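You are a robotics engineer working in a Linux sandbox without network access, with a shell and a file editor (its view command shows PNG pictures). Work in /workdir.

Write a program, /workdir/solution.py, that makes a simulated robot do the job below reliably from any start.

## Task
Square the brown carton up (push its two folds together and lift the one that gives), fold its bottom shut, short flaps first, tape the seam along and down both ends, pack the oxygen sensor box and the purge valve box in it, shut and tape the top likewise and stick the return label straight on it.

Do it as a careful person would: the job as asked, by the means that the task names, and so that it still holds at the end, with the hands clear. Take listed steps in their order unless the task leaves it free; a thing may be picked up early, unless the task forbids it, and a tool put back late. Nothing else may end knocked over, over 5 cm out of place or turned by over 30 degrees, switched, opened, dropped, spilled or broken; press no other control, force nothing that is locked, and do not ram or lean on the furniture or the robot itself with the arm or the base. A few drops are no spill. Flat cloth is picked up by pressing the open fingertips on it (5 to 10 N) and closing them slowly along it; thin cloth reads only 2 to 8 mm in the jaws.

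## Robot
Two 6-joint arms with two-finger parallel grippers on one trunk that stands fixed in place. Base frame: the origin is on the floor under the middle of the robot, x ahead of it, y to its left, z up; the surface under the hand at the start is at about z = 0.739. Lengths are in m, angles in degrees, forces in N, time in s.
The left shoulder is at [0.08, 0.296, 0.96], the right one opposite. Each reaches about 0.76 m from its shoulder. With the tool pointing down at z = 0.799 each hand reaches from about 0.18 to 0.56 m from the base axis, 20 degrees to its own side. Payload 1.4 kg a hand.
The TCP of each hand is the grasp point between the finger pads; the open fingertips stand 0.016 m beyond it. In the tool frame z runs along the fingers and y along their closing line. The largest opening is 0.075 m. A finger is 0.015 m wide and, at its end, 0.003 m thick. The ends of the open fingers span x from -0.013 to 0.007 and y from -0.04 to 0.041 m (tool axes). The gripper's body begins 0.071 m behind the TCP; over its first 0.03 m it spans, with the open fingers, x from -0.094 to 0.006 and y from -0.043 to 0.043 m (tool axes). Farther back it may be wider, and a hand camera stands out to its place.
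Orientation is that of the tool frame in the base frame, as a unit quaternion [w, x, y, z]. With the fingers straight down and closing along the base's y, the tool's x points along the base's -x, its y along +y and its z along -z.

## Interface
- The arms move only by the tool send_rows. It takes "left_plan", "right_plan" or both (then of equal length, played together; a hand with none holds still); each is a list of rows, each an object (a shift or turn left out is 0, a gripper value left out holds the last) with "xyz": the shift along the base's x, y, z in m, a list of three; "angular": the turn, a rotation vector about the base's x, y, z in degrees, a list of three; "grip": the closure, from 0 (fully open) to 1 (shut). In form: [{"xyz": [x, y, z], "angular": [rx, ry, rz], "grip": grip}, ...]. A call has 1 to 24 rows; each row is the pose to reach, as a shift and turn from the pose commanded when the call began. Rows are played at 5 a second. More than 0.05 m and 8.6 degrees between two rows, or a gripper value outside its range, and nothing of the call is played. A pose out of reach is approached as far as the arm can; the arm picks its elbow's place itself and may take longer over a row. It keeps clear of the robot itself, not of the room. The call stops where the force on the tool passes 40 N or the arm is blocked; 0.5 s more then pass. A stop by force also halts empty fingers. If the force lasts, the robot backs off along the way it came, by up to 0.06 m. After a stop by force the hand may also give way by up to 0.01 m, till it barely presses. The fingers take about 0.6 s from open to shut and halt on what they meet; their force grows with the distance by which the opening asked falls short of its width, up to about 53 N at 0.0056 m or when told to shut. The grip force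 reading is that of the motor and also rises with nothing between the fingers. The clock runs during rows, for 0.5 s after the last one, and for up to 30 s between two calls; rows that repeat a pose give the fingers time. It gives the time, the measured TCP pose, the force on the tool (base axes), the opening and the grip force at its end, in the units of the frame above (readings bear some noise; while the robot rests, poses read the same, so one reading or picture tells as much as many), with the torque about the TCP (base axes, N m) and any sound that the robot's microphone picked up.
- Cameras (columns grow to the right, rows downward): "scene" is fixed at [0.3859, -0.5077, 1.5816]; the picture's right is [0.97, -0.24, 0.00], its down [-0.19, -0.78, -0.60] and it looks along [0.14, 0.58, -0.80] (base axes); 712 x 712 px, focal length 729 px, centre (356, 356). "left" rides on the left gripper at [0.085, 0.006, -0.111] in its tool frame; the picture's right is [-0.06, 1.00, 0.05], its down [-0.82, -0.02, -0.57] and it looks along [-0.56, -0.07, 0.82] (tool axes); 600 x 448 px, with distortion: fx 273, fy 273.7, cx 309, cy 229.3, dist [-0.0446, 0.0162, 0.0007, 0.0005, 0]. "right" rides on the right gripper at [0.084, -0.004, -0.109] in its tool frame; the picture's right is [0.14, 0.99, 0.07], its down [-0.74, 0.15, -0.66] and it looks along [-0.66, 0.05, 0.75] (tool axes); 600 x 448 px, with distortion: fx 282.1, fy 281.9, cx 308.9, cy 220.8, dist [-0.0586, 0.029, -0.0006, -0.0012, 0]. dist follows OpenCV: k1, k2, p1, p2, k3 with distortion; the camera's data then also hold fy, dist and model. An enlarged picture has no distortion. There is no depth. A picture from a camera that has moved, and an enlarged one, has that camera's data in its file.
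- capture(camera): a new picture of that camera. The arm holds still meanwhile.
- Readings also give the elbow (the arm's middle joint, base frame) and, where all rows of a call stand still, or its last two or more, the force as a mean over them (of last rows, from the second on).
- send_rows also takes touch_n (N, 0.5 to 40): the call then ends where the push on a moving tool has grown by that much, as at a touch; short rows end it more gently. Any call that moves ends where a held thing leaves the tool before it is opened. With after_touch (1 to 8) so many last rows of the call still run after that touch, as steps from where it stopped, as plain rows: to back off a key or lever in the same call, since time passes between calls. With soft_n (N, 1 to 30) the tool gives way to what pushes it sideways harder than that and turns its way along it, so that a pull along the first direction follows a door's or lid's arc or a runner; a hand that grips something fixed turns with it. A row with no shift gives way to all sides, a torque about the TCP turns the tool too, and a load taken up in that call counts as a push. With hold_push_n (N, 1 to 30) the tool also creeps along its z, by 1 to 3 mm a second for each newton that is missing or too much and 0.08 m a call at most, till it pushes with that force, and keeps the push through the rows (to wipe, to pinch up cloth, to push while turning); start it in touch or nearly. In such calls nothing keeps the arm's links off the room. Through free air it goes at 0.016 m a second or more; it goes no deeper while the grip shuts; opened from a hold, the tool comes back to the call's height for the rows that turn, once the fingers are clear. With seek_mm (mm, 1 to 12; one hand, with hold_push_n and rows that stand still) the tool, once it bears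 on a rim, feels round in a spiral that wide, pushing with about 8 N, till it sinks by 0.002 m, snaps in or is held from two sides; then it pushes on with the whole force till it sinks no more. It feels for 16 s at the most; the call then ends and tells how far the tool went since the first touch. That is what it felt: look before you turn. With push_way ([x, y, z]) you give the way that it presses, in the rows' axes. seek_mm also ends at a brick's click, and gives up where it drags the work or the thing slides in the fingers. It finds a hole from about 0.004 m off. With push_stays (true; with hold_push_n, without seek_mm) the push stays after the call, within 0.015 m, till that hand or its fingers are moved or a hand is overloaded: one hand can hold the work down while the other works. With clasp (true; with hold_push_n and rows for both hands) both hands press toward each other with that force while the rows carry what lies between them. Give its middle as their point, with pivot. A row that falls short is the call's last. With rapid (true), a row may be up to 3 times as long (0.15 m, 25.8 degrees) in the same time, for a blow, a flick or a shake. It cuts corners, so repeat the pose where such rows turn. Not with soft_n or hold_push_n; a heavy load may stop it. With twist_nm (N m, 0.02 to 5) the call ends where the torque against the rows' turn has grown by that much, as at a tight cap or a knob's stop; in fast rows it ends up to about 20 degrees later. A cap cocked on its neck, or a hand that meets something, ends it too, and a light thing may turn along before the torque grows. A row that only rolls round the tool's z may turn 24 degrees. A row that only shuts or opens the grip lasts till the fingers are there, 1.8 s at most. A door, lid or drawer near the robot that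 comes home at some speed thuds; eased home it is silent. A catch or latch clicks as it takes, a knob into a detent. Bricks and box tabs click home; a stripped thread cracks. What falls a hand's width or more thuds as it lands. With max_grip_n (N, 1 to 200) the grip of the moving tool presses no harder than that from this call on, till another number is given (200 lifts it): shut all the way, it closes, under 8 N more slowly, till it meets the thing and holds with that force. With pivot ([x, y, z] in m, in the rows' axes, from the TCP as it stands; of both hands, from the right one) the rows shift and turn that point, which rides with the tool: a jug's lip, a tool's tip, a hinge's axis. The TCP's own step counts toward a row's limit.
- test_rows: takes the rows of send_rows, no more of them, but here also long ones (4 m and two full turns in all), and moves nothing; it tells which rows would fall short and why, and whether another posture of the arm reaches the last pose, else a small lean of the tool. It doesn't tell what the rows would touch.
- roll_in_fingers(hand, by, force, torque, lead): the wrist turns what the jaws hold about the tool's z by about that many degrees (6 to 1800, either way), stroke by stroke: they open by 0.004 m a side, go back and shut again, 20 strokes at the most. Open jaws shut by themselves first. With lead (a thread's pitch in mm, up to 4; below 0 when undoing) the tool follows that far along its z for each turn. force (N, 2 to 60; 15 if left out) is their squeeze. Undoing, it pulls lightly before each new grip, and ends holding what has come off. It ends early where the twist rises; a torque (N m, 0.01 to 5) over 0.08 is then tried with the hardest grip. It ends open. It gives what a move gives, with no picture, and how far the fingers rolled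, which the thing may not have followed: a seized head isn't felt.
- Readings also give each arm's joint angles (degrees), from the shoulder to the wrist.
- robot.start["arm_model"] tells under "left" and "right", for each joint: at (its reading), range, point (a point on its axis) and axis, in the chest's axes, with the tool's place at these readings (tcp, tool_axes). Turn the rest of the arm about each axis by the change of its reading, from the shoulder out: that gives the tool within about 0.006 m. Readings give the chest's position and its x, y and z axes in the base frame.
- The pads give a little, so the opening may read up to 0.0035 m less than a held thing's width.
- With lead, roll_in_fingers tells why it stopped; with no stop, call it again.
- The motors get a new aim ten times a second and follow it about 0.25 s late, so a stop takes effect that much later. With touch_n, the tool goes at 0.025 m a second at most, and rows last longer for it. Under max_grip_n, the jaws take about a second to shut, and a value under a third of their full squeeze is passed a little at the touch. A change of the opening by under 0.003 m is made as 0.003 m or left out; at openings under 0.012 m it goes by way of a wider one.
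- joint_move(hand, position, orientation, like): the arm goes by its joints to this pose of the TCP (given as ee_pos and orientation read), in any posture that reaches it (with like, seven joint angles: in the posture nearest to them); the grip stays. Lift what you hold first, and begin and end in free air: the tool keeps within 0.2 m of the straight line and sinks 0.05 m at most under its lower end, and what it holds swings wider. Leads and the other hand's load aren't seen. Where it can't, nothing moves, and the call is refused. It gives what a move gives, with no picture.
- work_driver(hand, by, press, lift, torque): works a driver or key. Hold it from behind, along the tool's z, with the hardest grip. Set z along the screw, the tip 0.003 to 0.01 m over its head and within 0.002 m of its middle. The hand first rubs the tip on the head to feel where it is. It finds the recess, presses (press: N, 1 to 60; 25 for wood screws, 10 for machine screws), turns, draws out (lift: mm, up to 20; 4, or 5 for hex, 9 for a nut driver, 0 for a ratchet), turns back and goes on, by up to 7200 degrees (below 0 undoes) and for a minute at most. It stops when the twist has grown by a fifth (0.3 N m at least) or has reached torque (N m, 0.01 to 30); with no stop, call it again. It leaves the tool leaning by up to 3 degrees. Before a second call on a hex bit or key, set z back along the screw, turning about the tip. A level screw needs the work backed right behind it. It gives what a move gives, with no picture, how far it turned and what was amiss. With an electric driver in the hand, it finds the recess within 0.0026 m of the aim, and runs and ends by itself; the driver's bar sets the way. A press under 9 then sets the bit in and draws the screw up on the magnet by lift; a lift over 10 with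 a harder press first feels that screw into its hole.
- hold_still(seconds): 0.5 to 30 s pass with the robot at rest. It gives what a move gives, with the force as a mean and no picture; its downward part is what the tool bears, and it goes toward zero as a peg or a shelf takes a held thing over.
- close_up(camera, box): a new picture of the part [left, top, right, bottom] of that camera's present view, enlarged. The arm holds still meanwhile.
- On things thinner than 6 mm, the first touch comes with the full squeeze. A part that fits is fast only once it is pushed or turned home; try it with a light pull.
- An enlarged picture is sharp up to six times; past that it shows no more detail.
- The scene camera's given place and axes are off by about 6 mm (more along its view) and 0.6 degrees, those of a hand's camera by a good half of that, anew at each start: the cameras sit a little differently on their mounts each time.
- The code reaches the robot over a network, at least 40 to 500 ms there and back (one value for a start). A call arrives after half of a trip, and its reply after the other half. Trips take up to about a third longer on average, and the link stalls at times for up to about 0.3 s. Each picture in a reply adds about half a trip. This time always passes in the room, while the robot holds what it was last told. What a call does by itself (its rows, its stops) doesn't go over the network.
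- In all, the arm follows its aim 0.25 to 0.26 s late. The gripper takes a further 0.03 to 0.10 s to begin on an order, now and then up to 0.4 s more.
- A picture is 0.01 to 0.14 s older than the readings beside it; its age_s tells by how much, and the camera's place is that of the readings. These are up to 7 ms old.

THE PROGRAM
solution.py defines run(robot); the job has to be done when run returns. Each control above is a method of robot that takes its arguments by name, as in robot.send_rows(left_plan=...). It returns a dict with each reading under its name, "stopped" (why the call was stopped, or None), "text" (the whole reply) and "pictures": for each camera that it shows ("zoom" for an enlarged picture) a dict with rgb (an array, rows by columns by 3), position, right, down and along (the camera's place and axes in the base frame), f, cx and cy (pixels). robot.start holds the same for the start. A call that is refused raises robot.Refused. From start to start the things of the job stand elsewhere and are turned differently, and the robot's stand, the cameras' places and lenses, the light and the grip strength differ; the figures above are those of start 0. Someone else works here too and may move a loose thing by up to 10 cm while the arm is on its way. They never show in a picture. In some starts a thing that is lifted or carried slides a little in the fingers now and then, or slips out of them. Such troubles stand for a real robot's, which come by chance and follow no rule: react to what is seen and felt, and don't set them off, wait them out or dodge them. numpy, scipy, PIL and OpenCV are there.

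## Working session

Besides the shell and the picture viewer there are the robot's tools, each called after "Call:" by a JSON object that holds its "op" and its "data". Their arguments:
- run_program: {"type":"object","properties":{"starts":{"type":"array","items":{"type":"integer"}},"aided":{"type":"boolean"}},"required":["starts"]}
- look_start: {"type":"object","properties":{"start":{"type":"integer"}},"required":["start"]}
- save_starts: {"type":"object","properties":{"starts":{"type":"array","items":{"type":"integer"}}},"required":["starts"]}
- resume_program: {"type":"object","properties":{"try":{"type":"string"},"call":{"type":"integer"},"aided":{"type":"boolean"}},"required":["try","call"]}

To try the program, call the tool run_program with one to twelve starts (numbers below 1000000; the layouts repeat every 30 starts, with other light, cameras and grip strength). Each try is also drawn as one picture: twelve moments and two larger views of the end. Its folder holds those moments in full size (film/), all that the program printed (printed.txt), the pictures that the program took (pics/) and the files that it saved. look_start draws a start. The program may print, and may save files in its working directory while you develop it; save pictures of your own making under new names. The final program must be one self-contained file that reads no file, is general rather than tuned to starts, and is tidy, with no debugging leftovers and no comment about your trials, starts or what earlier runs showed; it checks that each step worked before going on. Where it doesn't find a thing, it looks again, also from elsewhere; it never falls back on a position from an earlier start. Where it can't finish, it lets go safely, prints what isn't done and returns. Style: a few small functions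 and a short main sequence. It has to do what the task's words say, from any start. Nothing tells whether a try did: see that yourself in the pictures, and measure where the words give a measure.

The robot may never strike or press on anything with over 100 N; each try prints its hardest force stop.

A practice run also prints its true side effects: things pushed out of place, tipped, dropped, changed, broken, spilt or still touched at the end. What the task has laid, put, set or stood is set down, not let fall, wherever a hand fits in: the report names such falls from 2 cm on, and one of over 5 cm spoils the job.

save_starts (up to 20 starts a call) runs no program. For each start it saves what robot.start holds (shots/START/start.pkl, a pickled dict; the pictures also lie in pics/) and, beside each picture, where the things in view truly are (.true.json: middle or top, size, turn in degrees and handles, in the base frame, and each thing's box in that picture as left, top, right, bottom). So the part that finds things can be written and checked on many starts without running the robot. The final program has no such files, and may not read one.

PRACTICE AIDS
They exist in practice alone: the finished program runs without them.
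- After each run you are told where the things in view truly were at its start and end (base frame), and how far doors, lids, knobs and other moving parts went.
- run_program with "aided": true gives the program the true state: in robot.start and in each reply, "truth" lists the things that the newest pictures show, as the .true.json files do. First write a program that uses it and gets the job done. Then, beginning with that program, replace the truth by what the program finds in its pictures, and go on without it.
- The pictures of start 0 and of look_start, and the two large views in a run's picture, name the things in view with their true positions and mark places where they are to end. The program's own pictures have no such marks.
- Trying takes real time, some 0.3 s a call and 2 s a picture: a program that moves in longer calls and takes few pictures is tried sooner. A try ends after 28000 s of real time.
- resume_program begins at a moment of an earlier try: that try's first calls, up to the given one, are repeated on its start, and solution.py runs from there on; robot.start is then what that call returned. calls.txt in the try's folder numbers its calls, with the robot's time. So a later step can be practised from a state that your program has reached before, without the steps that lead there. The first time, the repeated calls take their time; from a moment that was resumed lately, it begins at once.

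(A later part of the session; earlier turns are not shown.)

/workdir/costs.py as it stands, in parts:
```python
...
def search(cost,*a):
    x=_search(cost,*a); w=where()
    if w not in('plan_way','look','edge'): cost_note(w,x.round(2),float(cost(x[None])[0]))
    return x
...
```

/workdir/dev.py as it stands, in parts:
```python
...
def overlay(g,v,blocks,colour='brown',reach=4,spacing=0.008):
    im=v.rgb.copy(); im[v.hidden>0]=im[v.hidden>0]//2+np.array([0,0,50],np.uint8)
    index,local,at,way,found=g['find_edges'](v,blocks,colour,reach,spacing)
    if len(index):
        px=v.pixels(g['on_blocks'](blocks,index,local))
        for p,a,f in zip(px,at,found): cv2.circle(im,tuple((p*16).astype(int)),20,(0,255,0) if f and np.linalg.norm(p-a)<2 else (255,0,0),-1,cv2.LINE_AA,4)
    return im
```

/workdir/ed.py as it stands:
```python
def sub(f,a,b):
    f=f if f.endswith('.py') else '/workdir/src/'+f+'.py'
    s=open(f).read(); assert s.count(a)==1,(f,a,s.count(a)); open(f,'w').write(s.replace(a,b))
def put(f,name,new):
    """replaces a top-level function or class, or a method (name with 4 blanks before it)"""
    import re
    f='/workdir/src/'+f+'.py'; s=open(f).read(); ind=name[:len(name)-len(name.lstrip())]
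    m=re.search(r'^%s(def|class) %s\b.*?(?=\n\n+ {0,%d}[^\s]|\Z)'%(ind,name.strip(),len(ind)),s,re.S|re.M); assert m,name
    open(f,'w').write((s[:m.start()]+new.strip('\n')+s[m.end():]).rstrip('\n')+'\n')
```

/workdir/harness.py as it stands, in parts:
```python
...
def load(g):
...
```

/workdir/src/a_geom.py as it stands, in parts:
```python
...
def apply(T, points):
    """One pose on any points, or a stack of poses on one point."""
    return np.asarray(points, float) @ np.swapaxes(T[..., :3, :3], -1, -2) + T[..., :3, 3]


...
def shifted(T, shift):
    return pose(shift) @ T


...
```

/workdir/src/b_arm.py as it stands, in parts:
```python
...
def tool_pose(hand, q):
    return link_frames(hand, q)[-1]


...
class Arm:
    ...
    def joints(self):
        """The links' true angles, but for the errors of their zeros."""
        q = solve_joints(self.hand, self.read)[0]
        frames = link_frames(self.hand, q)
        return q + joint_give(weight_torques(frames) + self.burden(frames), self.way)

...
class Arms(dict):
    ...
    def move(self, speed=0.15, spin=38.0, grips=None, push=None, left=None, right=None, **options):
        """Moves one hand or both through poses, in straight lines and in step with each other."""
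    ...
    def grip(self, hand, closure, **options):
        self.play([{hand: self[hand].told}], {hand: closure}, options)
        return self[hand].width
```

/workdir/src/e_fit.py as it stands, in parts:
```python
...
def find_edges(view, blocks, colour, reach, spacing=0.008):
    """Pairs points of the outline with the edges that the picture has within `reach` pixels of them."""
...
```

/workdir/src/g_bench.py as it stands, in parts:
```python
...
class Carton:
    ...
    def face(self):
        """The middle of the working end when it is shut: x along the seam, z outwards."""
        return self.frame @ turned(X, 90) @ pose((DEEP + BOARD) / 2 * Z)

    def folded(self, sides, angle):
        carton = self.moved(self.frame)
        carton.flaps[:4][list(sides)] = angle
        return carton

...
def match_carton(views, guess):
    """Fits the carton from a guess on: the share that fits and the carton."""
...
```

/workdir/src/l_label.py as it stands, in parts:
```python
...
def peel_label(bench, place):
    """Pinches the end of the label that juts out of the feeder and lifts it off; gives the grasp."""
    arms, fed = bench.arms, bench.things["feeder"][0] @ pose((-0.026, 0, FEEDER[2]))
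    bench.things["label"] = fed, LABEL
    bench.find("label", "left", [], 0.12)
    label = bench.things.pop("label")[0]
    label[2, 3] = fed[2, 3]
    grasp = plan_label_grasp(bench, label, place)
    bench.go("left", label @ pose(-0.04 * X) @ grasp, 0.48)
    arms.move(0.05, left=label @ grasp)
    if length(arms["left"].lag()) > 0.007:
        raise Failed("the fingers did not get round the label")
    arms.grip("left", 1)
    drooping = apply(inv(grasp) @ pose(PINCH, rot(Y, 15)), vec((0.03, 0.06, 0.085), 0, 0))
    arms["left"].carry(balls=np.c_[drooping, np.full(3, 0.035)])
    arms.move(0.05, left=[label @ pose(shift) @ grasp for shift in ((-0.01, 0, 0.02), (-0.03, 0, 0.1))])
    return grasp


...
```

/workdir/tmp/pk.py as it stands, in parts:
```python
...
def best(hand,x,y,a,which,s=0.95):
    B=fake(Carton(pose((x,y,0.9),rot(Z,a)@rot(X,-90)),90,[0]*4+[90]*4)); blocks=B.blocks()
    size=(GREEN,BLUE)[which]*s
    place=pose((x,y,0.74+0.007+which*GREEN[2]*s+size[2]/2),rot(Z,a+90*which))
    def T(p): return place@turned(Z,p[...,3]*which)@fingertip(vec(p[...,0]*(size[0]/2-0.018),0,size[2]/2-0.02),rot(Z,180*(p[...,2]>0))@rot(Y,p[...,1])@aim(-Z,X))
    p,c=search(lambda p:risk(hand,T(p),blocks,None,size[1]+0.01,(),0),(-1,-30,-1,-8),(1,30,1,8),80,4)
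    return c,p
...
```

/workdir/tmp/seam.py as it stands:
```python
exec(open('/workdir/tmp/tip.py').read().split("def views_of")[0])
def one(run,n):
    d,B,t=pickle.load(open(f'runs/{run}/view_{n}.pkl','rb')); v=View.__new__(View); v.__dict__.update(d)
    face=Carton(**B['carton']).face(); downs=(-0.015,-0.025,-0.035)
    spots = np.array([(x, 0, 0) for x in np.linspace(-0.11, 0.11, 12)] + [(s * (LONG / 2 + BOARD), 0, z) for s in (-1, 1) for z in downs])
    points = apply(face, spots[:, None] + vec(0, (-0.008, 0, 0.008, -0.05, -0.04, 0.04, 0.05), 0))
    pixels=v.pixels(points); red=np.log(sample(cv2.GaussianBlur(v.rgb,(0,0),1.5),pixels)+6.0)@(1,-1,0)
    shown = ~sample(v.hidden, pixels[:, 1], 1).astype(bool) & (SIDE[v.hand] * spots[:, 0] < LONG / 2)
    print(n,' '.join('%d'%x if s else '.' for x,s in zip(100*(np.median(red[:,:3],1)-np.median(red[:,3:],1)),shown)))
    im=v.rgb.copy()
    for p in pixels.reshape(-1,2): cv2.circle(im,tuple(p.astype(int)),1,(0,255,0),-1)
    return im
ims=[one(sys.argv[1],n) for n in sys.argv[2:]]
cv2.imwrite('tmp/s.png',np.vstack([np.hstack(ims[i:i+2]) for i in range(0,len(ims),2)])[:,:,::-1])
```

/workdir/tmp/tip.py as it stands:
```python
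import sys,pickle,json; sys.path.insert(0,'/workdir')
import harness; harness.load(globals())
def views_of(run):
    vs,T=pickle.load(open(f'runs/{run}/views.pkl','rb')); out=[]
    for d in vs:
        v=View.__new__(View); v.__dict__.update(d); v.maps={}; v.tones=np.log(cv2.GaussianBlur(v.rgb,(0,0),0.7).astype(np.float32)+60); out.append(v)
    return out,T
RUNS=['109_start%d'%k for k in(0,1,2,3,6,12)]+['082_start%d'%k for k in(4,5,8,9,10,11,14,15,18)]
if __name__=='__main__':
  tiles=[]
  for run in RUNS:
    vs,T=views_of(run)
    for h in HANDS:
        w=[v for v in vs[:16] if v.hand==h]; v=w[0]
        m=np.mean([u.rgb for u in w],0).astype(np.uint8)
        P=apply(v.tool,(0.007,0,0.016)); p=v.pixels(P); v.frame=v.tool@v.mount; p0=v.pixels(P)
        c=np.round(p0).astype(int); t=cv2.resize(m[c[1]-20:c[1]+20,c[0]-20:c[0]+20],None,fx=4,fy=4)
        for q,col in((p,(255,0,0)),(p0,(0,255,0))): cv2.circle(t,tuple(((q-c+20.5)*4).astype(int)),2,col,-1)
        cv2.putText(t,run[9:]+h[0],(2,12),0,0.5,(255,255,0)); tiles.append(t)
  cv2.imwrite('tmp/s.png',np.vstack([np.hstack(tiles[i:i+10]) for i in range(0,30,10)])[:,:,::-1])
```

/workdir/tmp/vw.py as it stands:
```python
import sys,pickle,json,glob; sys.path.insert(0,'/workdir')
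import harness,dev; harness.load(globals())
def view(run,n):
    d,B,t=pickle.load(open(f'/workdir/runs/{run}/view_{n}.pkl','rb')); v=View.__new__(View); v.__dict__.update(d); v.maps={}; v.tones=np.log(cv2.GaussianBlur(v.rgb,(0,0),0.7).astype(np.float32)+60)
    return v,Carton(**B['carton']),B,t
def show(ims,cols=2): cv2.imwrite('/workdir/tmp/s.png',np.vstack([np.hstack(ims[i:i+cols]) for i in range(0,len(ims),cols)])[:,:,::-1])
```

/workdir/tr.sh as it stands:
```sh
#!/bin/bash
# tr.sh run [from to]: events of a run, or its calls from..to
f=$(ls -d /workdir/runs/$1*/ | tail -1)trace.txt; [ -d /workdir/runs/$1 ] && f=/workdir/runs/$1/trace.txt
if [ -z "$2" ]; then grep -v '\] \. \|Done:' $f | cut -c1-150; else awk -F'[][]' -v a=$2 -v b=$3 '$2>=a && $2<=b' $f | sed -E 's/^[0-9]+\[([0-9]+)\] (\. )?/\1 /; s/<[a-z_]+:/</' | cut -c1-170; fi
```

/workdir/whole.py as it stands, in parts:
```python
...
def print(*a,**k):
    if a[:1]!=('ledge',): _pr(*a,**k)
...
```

```bash
cd /workdir && python3 - <<'E'
from ed import *
sub('l_label','''    arms.grip("left", 1)
    drooping''','''    arms.move(0.015, grips=dict(left=0.87), left=shifted(label @ grasp, 0.012 * Z))
    arms.grip("left", 1)
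    drooping''')
E
./tr.sh 118_start3 466 470 | cut -c1-130; ./tr.sh 118_start5 224 228 | cut -c1-130; cat > tmp/t.py <<'E'
exec(open('/workdir/tmp/vw.py').read())
ims=[]
for run,n in (('118_start3',470),('118_start5',228)):
    v,c,B,t=view(run,n); best=[]
    for side in(0,2):
      for angle in range(30,72,3):
        blocks=c.folded([side],angle).blocks(); index,local,at,way,found=find_edges(v,blocks,'brown',3)
        own=(index==3*side+1)&(local[:,1]<0.7); best.append((found[own].sum()/(own.sum()+3),side,angle))
    b=max(best); print(b); ims.append(dev.overlay(globals(),v,c.folded([b[1]],b[2]).blocks(),reach=3))
show(ims)
E
python3 tmp/t.py
```

```text
466 fold_long_flaps:140<174 off 0 0 1, 0 0 0 op 91 fl 90 94 90 97 | 3 0 -1 F 2 0 6 ; -1 -1 -2 F 1 1 -3 
467 fold_long_flaps:141<174 off 0 0 1, 0 0 0 op 91 fl 91 96 91 97 | 1 3 -4 F 1 -2 21 ; -1 -1 -2 F 1 0 -3 
468 go:152<176 off 0 0 1, 0 0 0 op 91 fl 91 97 91 97 | 1 3 -5 F 1 0 21 ; -1 0 -5 F -3 0 -2 
469 go:152<176 off 0 0 1, 0 0 0 op 91 fl 91 97 91 97 | 1 3 -5 F 2 -1 20 ; -1 0 -1 F 0 1 0 
470 ! Trouble: a long flap has sprung up
224 fold_long_flaps:140<174 off 3 1 0, 0 0 0 op 89 fl 90 93 90 94 | 0 1 -3 F 2 -1 11 ; 0 0 -1 F 2 -1 0 
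225 fold_long_flaps:141<174 off 2 0 0, 0 0 0 op 89 fl 90 93 90 94 | -3 2 -7 F 0 0 22 ; 0 1 1 F 0 0 -1 
226 go:152<176 off 2 0 0, 0 0 0 op 89 fl 90 93 90 94 | -3 2 -7 F 0 0 20 ; -9 13 -2 F -3 3 0 
227 go:152<176 off 2 0 0, 0 0 0 op 89 fl 90 93 90 94 | -3 2 -7 F -1 1 21 ; 0 1 1 F 1 -1 0 
228 ! Trouble: a long flap has sprung up
(np.float64(0.8695652173913043), 2, 48)
(np.float64(0.875), 2, 54)
```

View /workdir/tmp/s.png

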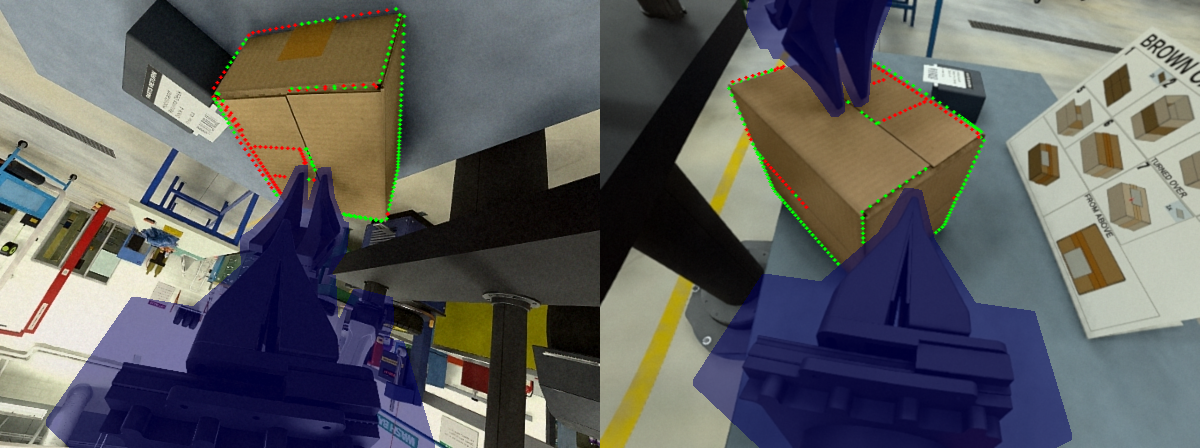

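```bash
cd /workdir && cat > tmp/t.py <<'E'
exec(open('/workdir/tmp/vw.py').read())
import re
for run in sorted(glob.glob('runs/109_start*')+glob.glob('runs/118_start*')):
    L=open(run+'/trace.txt').read().split('\n'); ns=sorted(int(re.search(r'view_(\d+)',f)[1]) for f in glob.glob(run+'/view_*'))
    a=pickle.load(open(run+'/step_0.pkl','rb'))[2]['left']
    for l in L:
        if 'fold_long_flaps:141<' in l:
            n=int(re.search(r'\[(\d+)',l)[1]); n=min(k for k in ns if k>n); v,c,B,t=view(run[5:],n)
            sh,s=match_carton([v],c); tip=apply(a['stand']@tool_pose('left',v.joints['left']+a['zero']),FINGER_END)
            print(run[5:],n,'%.2f'%sh,(1000*apply(inv(s.face()),tip)).round(),(1000*apply(inv(c.face()),s.face()[:3,3])).round(),end=' ; ')
E
python3 tmp/t.py; ./tr.sh 118_start5 262 312 | grep -v "go:\|hold_bes\|withdraw\|put_gun\|release" | sed 's/off [-0-9 ,]* op [0-9]* fl [0-9 ]*|//' | cut -c1-120; python3 tmp/seam.py 118_start5 $(ls runs/118_start5/view_3[01]* | sed 's/.*_//;s/.pkl//' | awk '$1<=312 && $1>300' | tail -4)
```

```text
109_start0 215 0.82 [-1.  1. -2.] [-1. -1.  0.] ; 109_start0 503 0.82 [-3. -5. -1.] [-1.  0.  0.] ; 109_start0 598 0.79 [-2. -3. -1.] [-2.  1.  0.] ; 109_start0 682 0.81 [-4. -4. -1.] [-0.  2.  0.] ; 109_start1 228 0.71 [-2. -4. -2.] [-2.  1.  0.] ; 109_start1 538 0.83 [-2. -5. -2.] [-3.  1.  0.] ; 109_start1 599 0.83 [ 1. -6. -2.] [-6.  0.  0.] ; 109_start12 214 0.82 [-6.  3. -2.] [ 2. -3.  0.] ; 109_start12 499 0.84 [ 1. -1. -2.] [-5. -2.  0.] ; 109_start2 237 0.82 [ 0.  7. -0.] [-0. -4.  0.] ; 109_start2 561 0.84 [-4.  8.  1.] [ 1. -4.  0.] ; 109_start6 287 0.84 [-1.  2. -1.] [-2. -0.  0.] ; 109_start6 577 0.86 [-4. -1. -1.] [-2. -1.  0.] ; 118_start2 236 0.75 [-3.  2. -2.] [0. 0. 0.] ; 118_start2 473 0.82 [-5.  5.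 -0.] [-0. -2.  0.] ; 118_start3 226 0.85 [ 1. -1. -2.] [-3.  3.  0.] ; 118_start3 470 0.87 [2. 1. 0.] [-4.  1.  0.] ; 118_start3 512 0.86 [ 1. -2.  0.] [-5.  2.  0.] ; 118_start3 554 0.84 [ 1. -0. -0.] [-4.  2.  0.] ; 118_start3 599 0.84 [ 1. -1. -0.] [-4.  2.  0.] ; 118_start3 642 0.88 [ 1.  1. -2.] [-4.  1.  0.] ; 118_start4 274 0.83 [-3. -2. -4.] [-1.  2.  0.] ; 118_start4 532 0.81 [ 0.  2. -0.] [-3. -1.  0.] ; 118_start5 228 0.90 [-3. -4. -2.] [-1.  3.  0.] ; 118_start5 256 0.71 [-5. 17.  4.] [  2. -12.   0.] ; 118_start5 344 0.86 [ 1. -6. -2.] [-4.  5.  0.] ; 118_start5 581 0.88 [-2. -0. -1.] [-2.  1.  0.] ; 265 roll:120<127  2 5 -1 F 2 0 23 ; 0 1 -2 F 0 1 -6 gun off 1 0 -8, -80 tilt 87 
266 roll:120<128  2 5 -1 F 2 -1 24 ; 6 -3 4 F 3 -1 -4 gun off 0 0 -8, -81 tilt 88 
267 roll:120<129  1 5 -2 F 2 0 22 ; 6 -2 3 F 10 -6 -4 gun off 0 0 -9, -81 tilt 88 rip
268 roll:120<130  1 6 -2 F 2 0 22 ; 1 -2 -5 F 4 -5 -6 gun off 0 2 -7, -80 tilt 87 rip
269 roll:120<132  1 5 -2 F 3 0 23 ; 0 -1 0 F 3 -1 -5 gun off 0 3 -7, -80 tilt 87 
270 roll:120<133  1 5 -2 F 2 -1 24 ; 10 2 12 F 4 1 -1 gun off 0 0 -10, 84 tilt 89 
271 roll:120<134  -9 0 -7 F 0 1 25 ; -1 -3 -4 F -2 -3 5 gun off 1 0 -9, 84 tilt 86 
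272 roll:120<135  -8 1 -7 F 2 1 22 ; 3 -2 -2 F 3 0 4 gun off 0 0 -10, 80 tilt 87 
278 roll:120<141  -3 1 -6 F 0 0 22 ; 2 -3 -2 F 2 -1 3 gun off 0 1 -10, 80 tilt 87 snap
279 roll:120<141  -3 1 -6 F 0 -1 22 ; 1 -3 -2 F 2 0 3 gun off -1 1 -9, 78 tilt 87 
280 roll:120<141  -3 1 -6 F 1 -1 22 ; 2 -4 -2 F 0 -2 2 gun off -1 1 -10, 74 tilt 87 
281 roll:120<142  -36 33 -82 F 0 0 0 ; 6 3 6 F 1 -2 -4 gun off 0 1 -11, 75 tilt 88 
282 roll:120<143  -77 61 -123 F 0 0 0 ; 1 1 0 F 1 0 -3 gun off 0 2 -9, 36 tilt 88 
283 roll:120<144  -77 61 -123 F -1 0 0 ; 9 -56 16 F 0 2 -2 gun off 0 2 -9, 26 tilt 86 
284 roll:120<145  -77 61 -123 F 0 0 -2 ; 9 -64 13 F -1 -2 -3 gun off 2 3 -10, 25 tilt 84 
285 roll:120<146  -77 61 -123 F 0 1 -1 ; 11 -37 0 F 0 -1 -5 gun off 1 3 -9, 52 tilt 85 
286 roll:120<147  -77 61 -123 F 0 0 -1 ; -1 0 -1 F -1 -2 -3 gun off 0 1 -10, 50 tilt 87 
290 roll:120<149  0 0 -1 F 0 -1 -2 ; -1 0 -1 F 1 1 -7 gun off 1 1 -10, 50 tilt 88 
312 seen 0.82 off 1 0 0, 0 0 0 op 88 fl 53 93 53 94 / 88 fl 52 90 56 90
312 ! Trouble: the seam is not taped from end to end
306 1 4 0 2 0 0 0 0 0 0 0 0 -1 6 8 . . .
307 -6 -5 -22 8 8 9 8 8 -17 -17 -17 7 . . . 6 5 5
311 -18 17 5 1 3 -6 -6 -3 -4 -7 -7 -7 0 0 0 . . .
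312 -17 64 0 0 0 0 1 0 0 0 0 0 . . . 0 0 0
```

View /workdir/tmp/s.png

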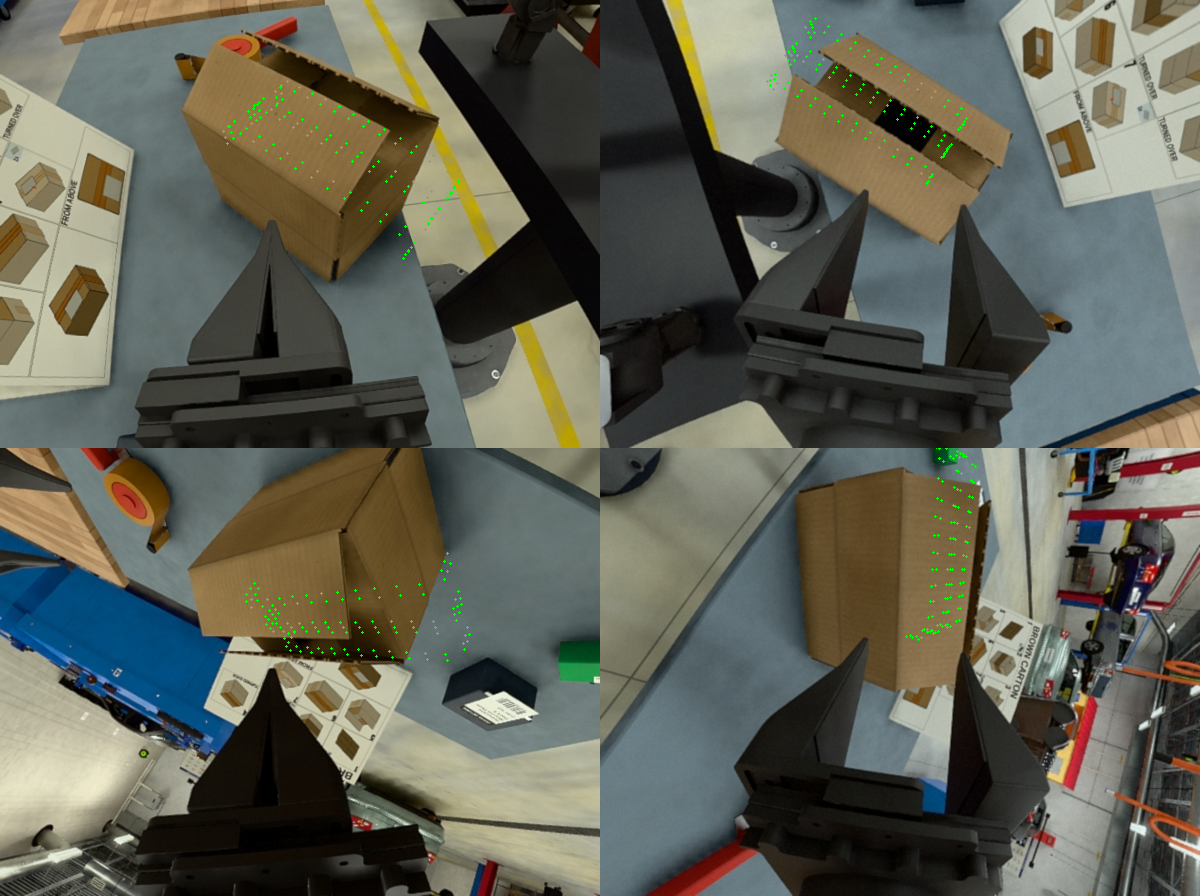

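```bash
cd /workdir && wc -l src/*.py && cat src/g_bench.py src/m_main.py
```

```text
  140 src/a_geom.py
  237 src/b_arm.py
   66 src/c2_shapes.py
  140 src/c_camera.py
   87 src/e2_find.py
  115 src/e_fit.py
  105 src/f_plan.py
   90 src/g2_room.py
  239 src/g_bench.py
  103 src/h0_open.py
  108 src/h_turn.py
  144 src/i_flaps.py
  181 src/j_tape.py
   86 src/k_pack.py
   79 src/l_label.py
   70 src/m_main.py
 1990 total


# ------------------------------------------------- what is known of the work

NAMES = dict(green="purge valve box", blue="oxygen sensor box", gun="tape gun", label="return label")
SIDES = ((-0.4, 0, 1), (0.4, 0.3, 1), (-1, -0.3, 0.8))


class Carton:
    def __init__(self, frame, opening=2.0, flaps=np.zeros(8)):
        self.frame, self.opening, self.flaps = frame, opening, np.array(flaps, float)

    def blocks(self):
        return carton_blocks(self.frame, self.opening, self.flaps)

    def moved(self, frame):
        return Carton(frame, self.opening, self.flaps)

    def reversed(self):
        """The same carton with its other end as the one to work on."""
        return Carton(self.frame @ turned(X, 180), 180 - self.opening, self.flaps[[6, 5, 4, 7, 2, 1, 0, 3]])

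    def tipped(self, angle, about=np.zeros(3)):
        return self.moved(self.frame @ pose(about, rot(X, angle)) @ pose(-about)).at_height(self.lowest())

    def tumbled(self):
        """The carton on each of the three other sides that it may roll onto."""
        return [self.tipped(angle) for angle in (90, 180, 270)]

    def front(self):
        return self.frame @ inv(tube_middle(self.opening))

    def opened(self, opening):
        """The lying carton with its walls raised to that angle."""
        return Carton(self.front() @ tube_middle(opening), opening, self.flaps)

    def face(self):
        """The middle of the working end when it is shut: x along the seam, z outwards."""
        return self.frame @ turned(X, 90) @ pose((DEEP + BOARD) / 2 * Z)

    def folded(self, sides, angle):
        carton = self.moved(self.frame)
        carton.flaps[:4][list(sides)] = angle
        return carton

    def stands(self):
        """Whether the working end is on top."""
        return self.frame[2, 1] < -0.9

    def is_shut(self):
        return min(self.flaps[[FRONT, BACK]]) > 78

    def hinge(self, side, angle):
        return self.frame @ flap_frame(wall_frames(self.opening), -1, side, angle)

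    def on_flap(self, side, angle, radius, off=0.0):
        """A point over the outside of a flap at the working end."""
        return apply(self.hinge(side, angle), (0, -radius, -BOARD / 2 - off))

    def balance(self):
        """Its centre of mass, in its own frame."""
        blocks = carton_blocks(np.eye(4), self.opening, self.flaps)
        return np.average([T[:3, 3] for T, _ in blocks], axis=0, weights=[half.prod() for _, half in blocks])

    def bulk(self):
        """One block around all of it, in its own frame."""
        points = dots(carton_blocks(np.eye(4), self.opening, self.flaps))
        return pose((points.min(0) + points.max(0)) / 2), np.ptp(points, axis=0) / 2

    def lowest(self):
        return min(T[2, 3] - abs(T[2, :3]) @ half for T, half in self.blocks())

    def at_height(self, z):
        return self.moved(shifted(self.frame, (z - self.lowest()) * Z))


def match_carton(views, guess):
    """Fits the carton from a guess on: the share that fits and the carton."""
    def shaped(x):
        walls = Carton(nudged(guess.frame, x), guess.opening + x[4], guess.flaps).at_height(guess.lowest() + x[2])
        return Carton(walls.frame, walls.opening, guess.flaps + x[5:])

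    flat, shut = guess.opening < 10, np.repeat(np.all(guess.flaps.reshape(2, 4) == 90, 1), 4)
    spread = np.r_[0.03, 0.03, 0.002, 10, 0.1 if flat or shut.any() else 10, np.where(shut | flat, 0.1, 3)]
    x, share = fit_shape(views, lambda x: shaped(x).blocks(), np.zeros(13), spread, "brown", (24, 16, 10, 6, 4, 3))
    x[2], x[5:] = 0, np.where(abs(x[5:]) < 6, 0, x[5:])
    return share, shaped(x)


def read_flaps(views, carton):
    """Tries the flaps of the working end at all angles and keeps those at which their edges show best."""
    def support(side, angle):
        blocks = carton.folded([side], angle).blocks()
        edges = [find_edges(view, blocks, "brown", 3) for view in views]
        return np.sum(1 / (1 + (edge_misses(views, edges, blocks) / 2) ** 2)) - 0.35 * sum(len(edge[0]) for edge in edges) \
            - min(8, abs(angle - carton.flaps[side]))

    for side in (FRONT, BACK, LEFT, RIGHT):
        if side == LEFT and carton.is_shut():
            break
        carton = carton.folded([side], max([carton.flaps[side], *range(0, 125, 4)], key=lambda angle: support(side, angle)))
    return carton


def flap_is_up(view, carton, side):
    """Whether the edges of a flap that should be shut show at an angle to which it would spring."""
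    for angle in range(30, 72, 3):
        index, local, _, _, found = find_edges(view, carton.folded([side], angle).blocks(), "brown", 3)
        own = found[(index == 3 * side + 1) & (local[:, 1] < 0.7)]
        if own.sum() > 0.75 * (len(own) + 3):
            return True
    return False


def find_carton(views, guess):
    """Fits the carton where it is guessed to be, or else round about, and reads its flaps."""
    matches = [match_carton(views, guess)]
    if matches[0][0] < 0.65:
        roughs = locate(views, "brown", [guess.bulk()], guess.frame, 0.25, (-60, 0, 60))
        matches += [match_carton(views, guess.moved(rough)) for rough in roughs]
    carton = match_carton(views, best_of(matches)[1])[1]
    return match_carton(views, read_flaps(views, carton) if carton.stands() else carton)


class Bench:
    """The table with the things on it, and the arms' ways between them."""

    def __init__(self, arms, front, edges):
        self.arms, self.level, self.edges = arms, front[2, 3], edges
        self.carton, self.things, self.homes, self.loads = Carton(front @ tube_middle(2)), {}, {}, {}

    def blocks(self, carton=None, without=()):
        table = (pose((0.75, -0.2, self.level - 0.05)), vec(0.55, 1, 0.05))
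        gone = [*without, *(name for name, _ in self.loads.values())]
        return [table] + [block for name, block in self.things.items() if name not in gone] + (carton or self.carton).blocks()

    def inside(self, points):
        """How far points are from the table's nearest edge."""
        return np.min([apply(inv(edge), points)[..., 0] for edge in self.edges], 0)

    def balls(self, hand, *poses):
        """The arm with what it holds, where it is or at all of these poses."""
        arm = self.arms[hand]
        middles, radii = arm_balls(hand, solve_joints(hand, np.array(poses or [arm.goal]))[0], arm.width, arm.held)
        return middles.reshape(-1, 3), np.tile(radii, len(middles))

    def go(self, hand, T, closure=None):
        arm = self.arms[hand]
        if solve_joints(hand, T)[1] < -8:
            raise Failed(f"the {hand} hand does not reach that far")
        way = plan_way(hand, arm.goal, T, self.blocks(), self.balls(OTHER[hand]), arm.width, arm.held)
        self.arms.move(0.22, 40, None if closure is None else {hand: closure}, **{hand: way})
        self.arms.settle(hand)
        if length(arm.lag()) > 0.03:
            raise Failed(f"something is in the way of the {hand} hand")

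    def withdraw(self, *hands):
        """Lifts hands off what they press on and takes them out of the way."""
        for hand in hands:
            if self.arms[hand].push.any():
                self.arms.move(**{hand: self.arms[hand].goal})
                self.arms.move(**{hand: shifted(self.arms[hand].goal, 0.04 * Z)})
            self.go(hand, tool_pose(hand, vec(20 * SIDE[hand], -10, 100, 70, 0, 0)))

    def turn_to(self, hand, point, side, distance):
        """Aims the hand's camera at a point, from that side of it as far as the arm can."""
        mount, (middles, radii) = self.arms[hand].mount, self.balls(OTHER[hand])
        blocks, other = [(T, half + 0.02) for T, half in self.blocks()], (middles, radii + 0.03)

        def cost(q):
            T = tool_pose(hand, q)
            sight = point - (T @ mount)[:, :3, 3]
            return risk(hand, T, blocks, other, 0.0, self.arms[hand].held, 0) + 30 * (length(sight) - distance) ** 2 \
                + 8 * (1 - np.sum((T @ mount)[:, :3, :3] @ unit((0, -0.3, 1)) * unit(sight), 1)) + (1 + unit(sight) @ unit(side))

        self.go(hand, tool_pose(hand, search(cost, (-80, -40, 30, -60, -75, -105), (80, 70, 150, 80, 75, 105))))

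    def look(self, hand, point, side, distance=0.36):
        self.turn_to(hand, point, side, distance)
        return View(self.arms, hand)

    def find(self, name, hand, views, radius=0.2):
        """Finds a thing in the views, around where it was; else the hand looks for it from other sides."""
        frame, half = self.things[name]
        sectors = range(0, 360, 60) if name == "gun" else (-60, 0, 60)
        for side in [None] * bool(views) + list(SIDES):
            views = views + [self.look(hand, frame[:3, 3], side)] if side else views
            matches = [match_thing(views, name, frame, half)]
            fallen = [(shifted(frame, (self.level + size[2] - frame[2, 3]) * Z), size) for size in (half, half[[0, 2, 1]])]
            for near, size in [(frame, half)] + fallen * (name in BOXES):
                if best_of(matches)[0] < 0.6:
                    roughs = locate(views, *looks_of(name, size), near, radius, sectors)[:3]
                    matches += [match_thing(views, name, rough, size) for rough in roughs]
            if best_of(matches)[0] > 0.52:
                self.things[name] = best_of(matches)[1:]
                return
        raise Failed(f"the {NAMES[name]} is not to be seen")

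    def see_carton(self, *others):
        """Looks how the carton lies: as it is thought to, or in one of the other ways. A surprise gets more looks."""
        views, likeliest = [], self.carton
        for side in SIDES:
            for hand in HANDS:
                self.turn_to(hand, likeliest.frame[:3, 3], vec(*side) + 0.5 * SIDE[hand] * Y, 0.4)
            views += [View(self.arms, hand) for hand in HANDS]
            share, likeliest = find_carton(views, self.carton)
            if others and share < 0.65:
                rival = best_of([find_carton(views, other) for other in others])
                share, likeliest = rival if rival[0] > share + 0.06 else (share, likeliest)
            expected = close_to(likeliest.frame, self.carton.frame, 0.06, 25) and abs(likeliest.flaps - self.carton.flaps).max() < 15
            if share > 0.5 and (expected or side == SIDES[-1]):
                self.carton = likeliest
                return
        raise Failed("the carton is not to be seen")

    def reach_for(self, name, hand, plan, height, closure):
        """Brings the hand down on a thing, and follows if that has been moved meanwhile; gives the grasp."""
        for _ in range(4):
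            grasp = plan()
            self.go(hand, shifted(self.things[name][0] @ grasp, height * Z), closure)
            self.find(name, hand, [View(self.arms, hand)])
            pick = self.things[name][0] @ grasp
            if close_to(self.arms[hand].goal, shifted(pick, height * Z), 0.012, 6):
                self.arms.move(0.08, **{hand: [shifted(pick, 0.8 * height * Z), pick]})
                return grasp
        raise Failed(f"the {NAMES[name]} is out of reach")

    def take(self, name, hand, grasp, width, force):
        self.loads[hand] = name, grasp
        if abs(self.arms.grip(hand, 1, max_grip_n=force) - width) > 0.3 * width:
            self.release(hand, self.things[name][0], 0.075)
            raise Failed(f"the hand did not get hold of the {NAMES[name]}")

    def release(self, hand, place, width):
        name = self.loads.pop(hand)[0]
        self.things[name] = place, self.things[name][1]
        self.arms[hand].carry()
        self.arms.move(**{hand: self.arms[hand].goal})
        self.arms.grip(hand, 1 - width / 0.075, max_grip_n=200)


# ------------------------------------------------------------------- the job

STEPS = (("setting the boxes aside", clear_boxes),
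         ("laying the tape gun ready", park_gun),
         ("squaring the carton up", square_up),
         ("standing it on its end", lambda bench: stand_on_end(bench, bench.spots.bottom_up)),
         ("folding the bottom's short flaps", fold_short_flaps),
         ("shutting and taping the bottom", shut_and_tape),
         ("turning the carton over", turn_over),
         ("packing the purge valve box", lambda bench: pack(bench, "green")),
         ("packing the oxygen sensor box", lambda bench: pack(bench, "blue")),
         ("folding the top's short flaps", fold_short_flaps),
         ("shutting and taping the top", shut_and_tape),
         ("sticking the label on", stick_label),
         ("putting the tape gun back", return_gun))


def let_go(bench):
    """Frees both hands: what they still hold goes back to where it was, and what they have lost is looked for."""
    arms, lost = bench.arms, {}
    for hand, arm in arms.items():
        with suppress(Stopped):
            arms.move(**{hand: arm.at()})
        if hand in bench.loads and arms.grip(hand, 1) < 0.01:
            name, grasp = lost[hand] = bench.loads[hand]
            under = (arm.goal @ inv(grasp) - bench.things[name][0])[:3, 3] * (1, 1, 0)
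            bench.release(hand, shifted(bench.things[name][0], under), 0.03)
        elif hand not in bench.loads:
            arm.carry()
            arms.grip(hand, 0.6)
        with suppress(Stopped):
            arms.move(**{hand: [shifted(arm.goal @ pose(-0.04 * Z), height * Z) for height in (0.01, 0.08)]})
    for hand, (name, grasp) in list(bench.loads.items()):
        place, half = bench.things[name]
        bench.go(hand, shifted(place @ grasp, 0.05 * Z))
        arms.move(0.06, **{hand: place @ grasp})
        bench.release(hand, place, 0.07)
        arms.move(**{hand: shifted(place @ grasp, 0.07 * Z)})
    bench.withdraw(*HANDS)
    for hand, (name, _) in lost.items():
        bench.find(name, hand, [], 0.35)


def attempt(bench, step):
    """Does a step; where that goes wrong, frees the hands, looks at the carton and begins it again."""
    for tries in range(5):
        try:
            if tries:
                let_go(bench)
                bench.see_carton(*bench.carton.tumbled())
            return step(bench)
        except Failed as trouble:
            print("Trouble:", trouble)
    with suppress(Failed):
        let_go(bench)
    raise Failed("a step went wrong five times")


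def run(robot):
    steps = list(STEPS)
    try:
        bench = survey(Arms(robot))
        while steps:
            attempt(bench, steps[0][1])
            print("Done:", steps.pop(0)[0])
        bench.withdraw(*HANDS)
    except (Failed, robot.Refused) as trouble:
        print(f"Stopped: {trouble}. Not done:", ", ".join(name for name, _ in steps))
```

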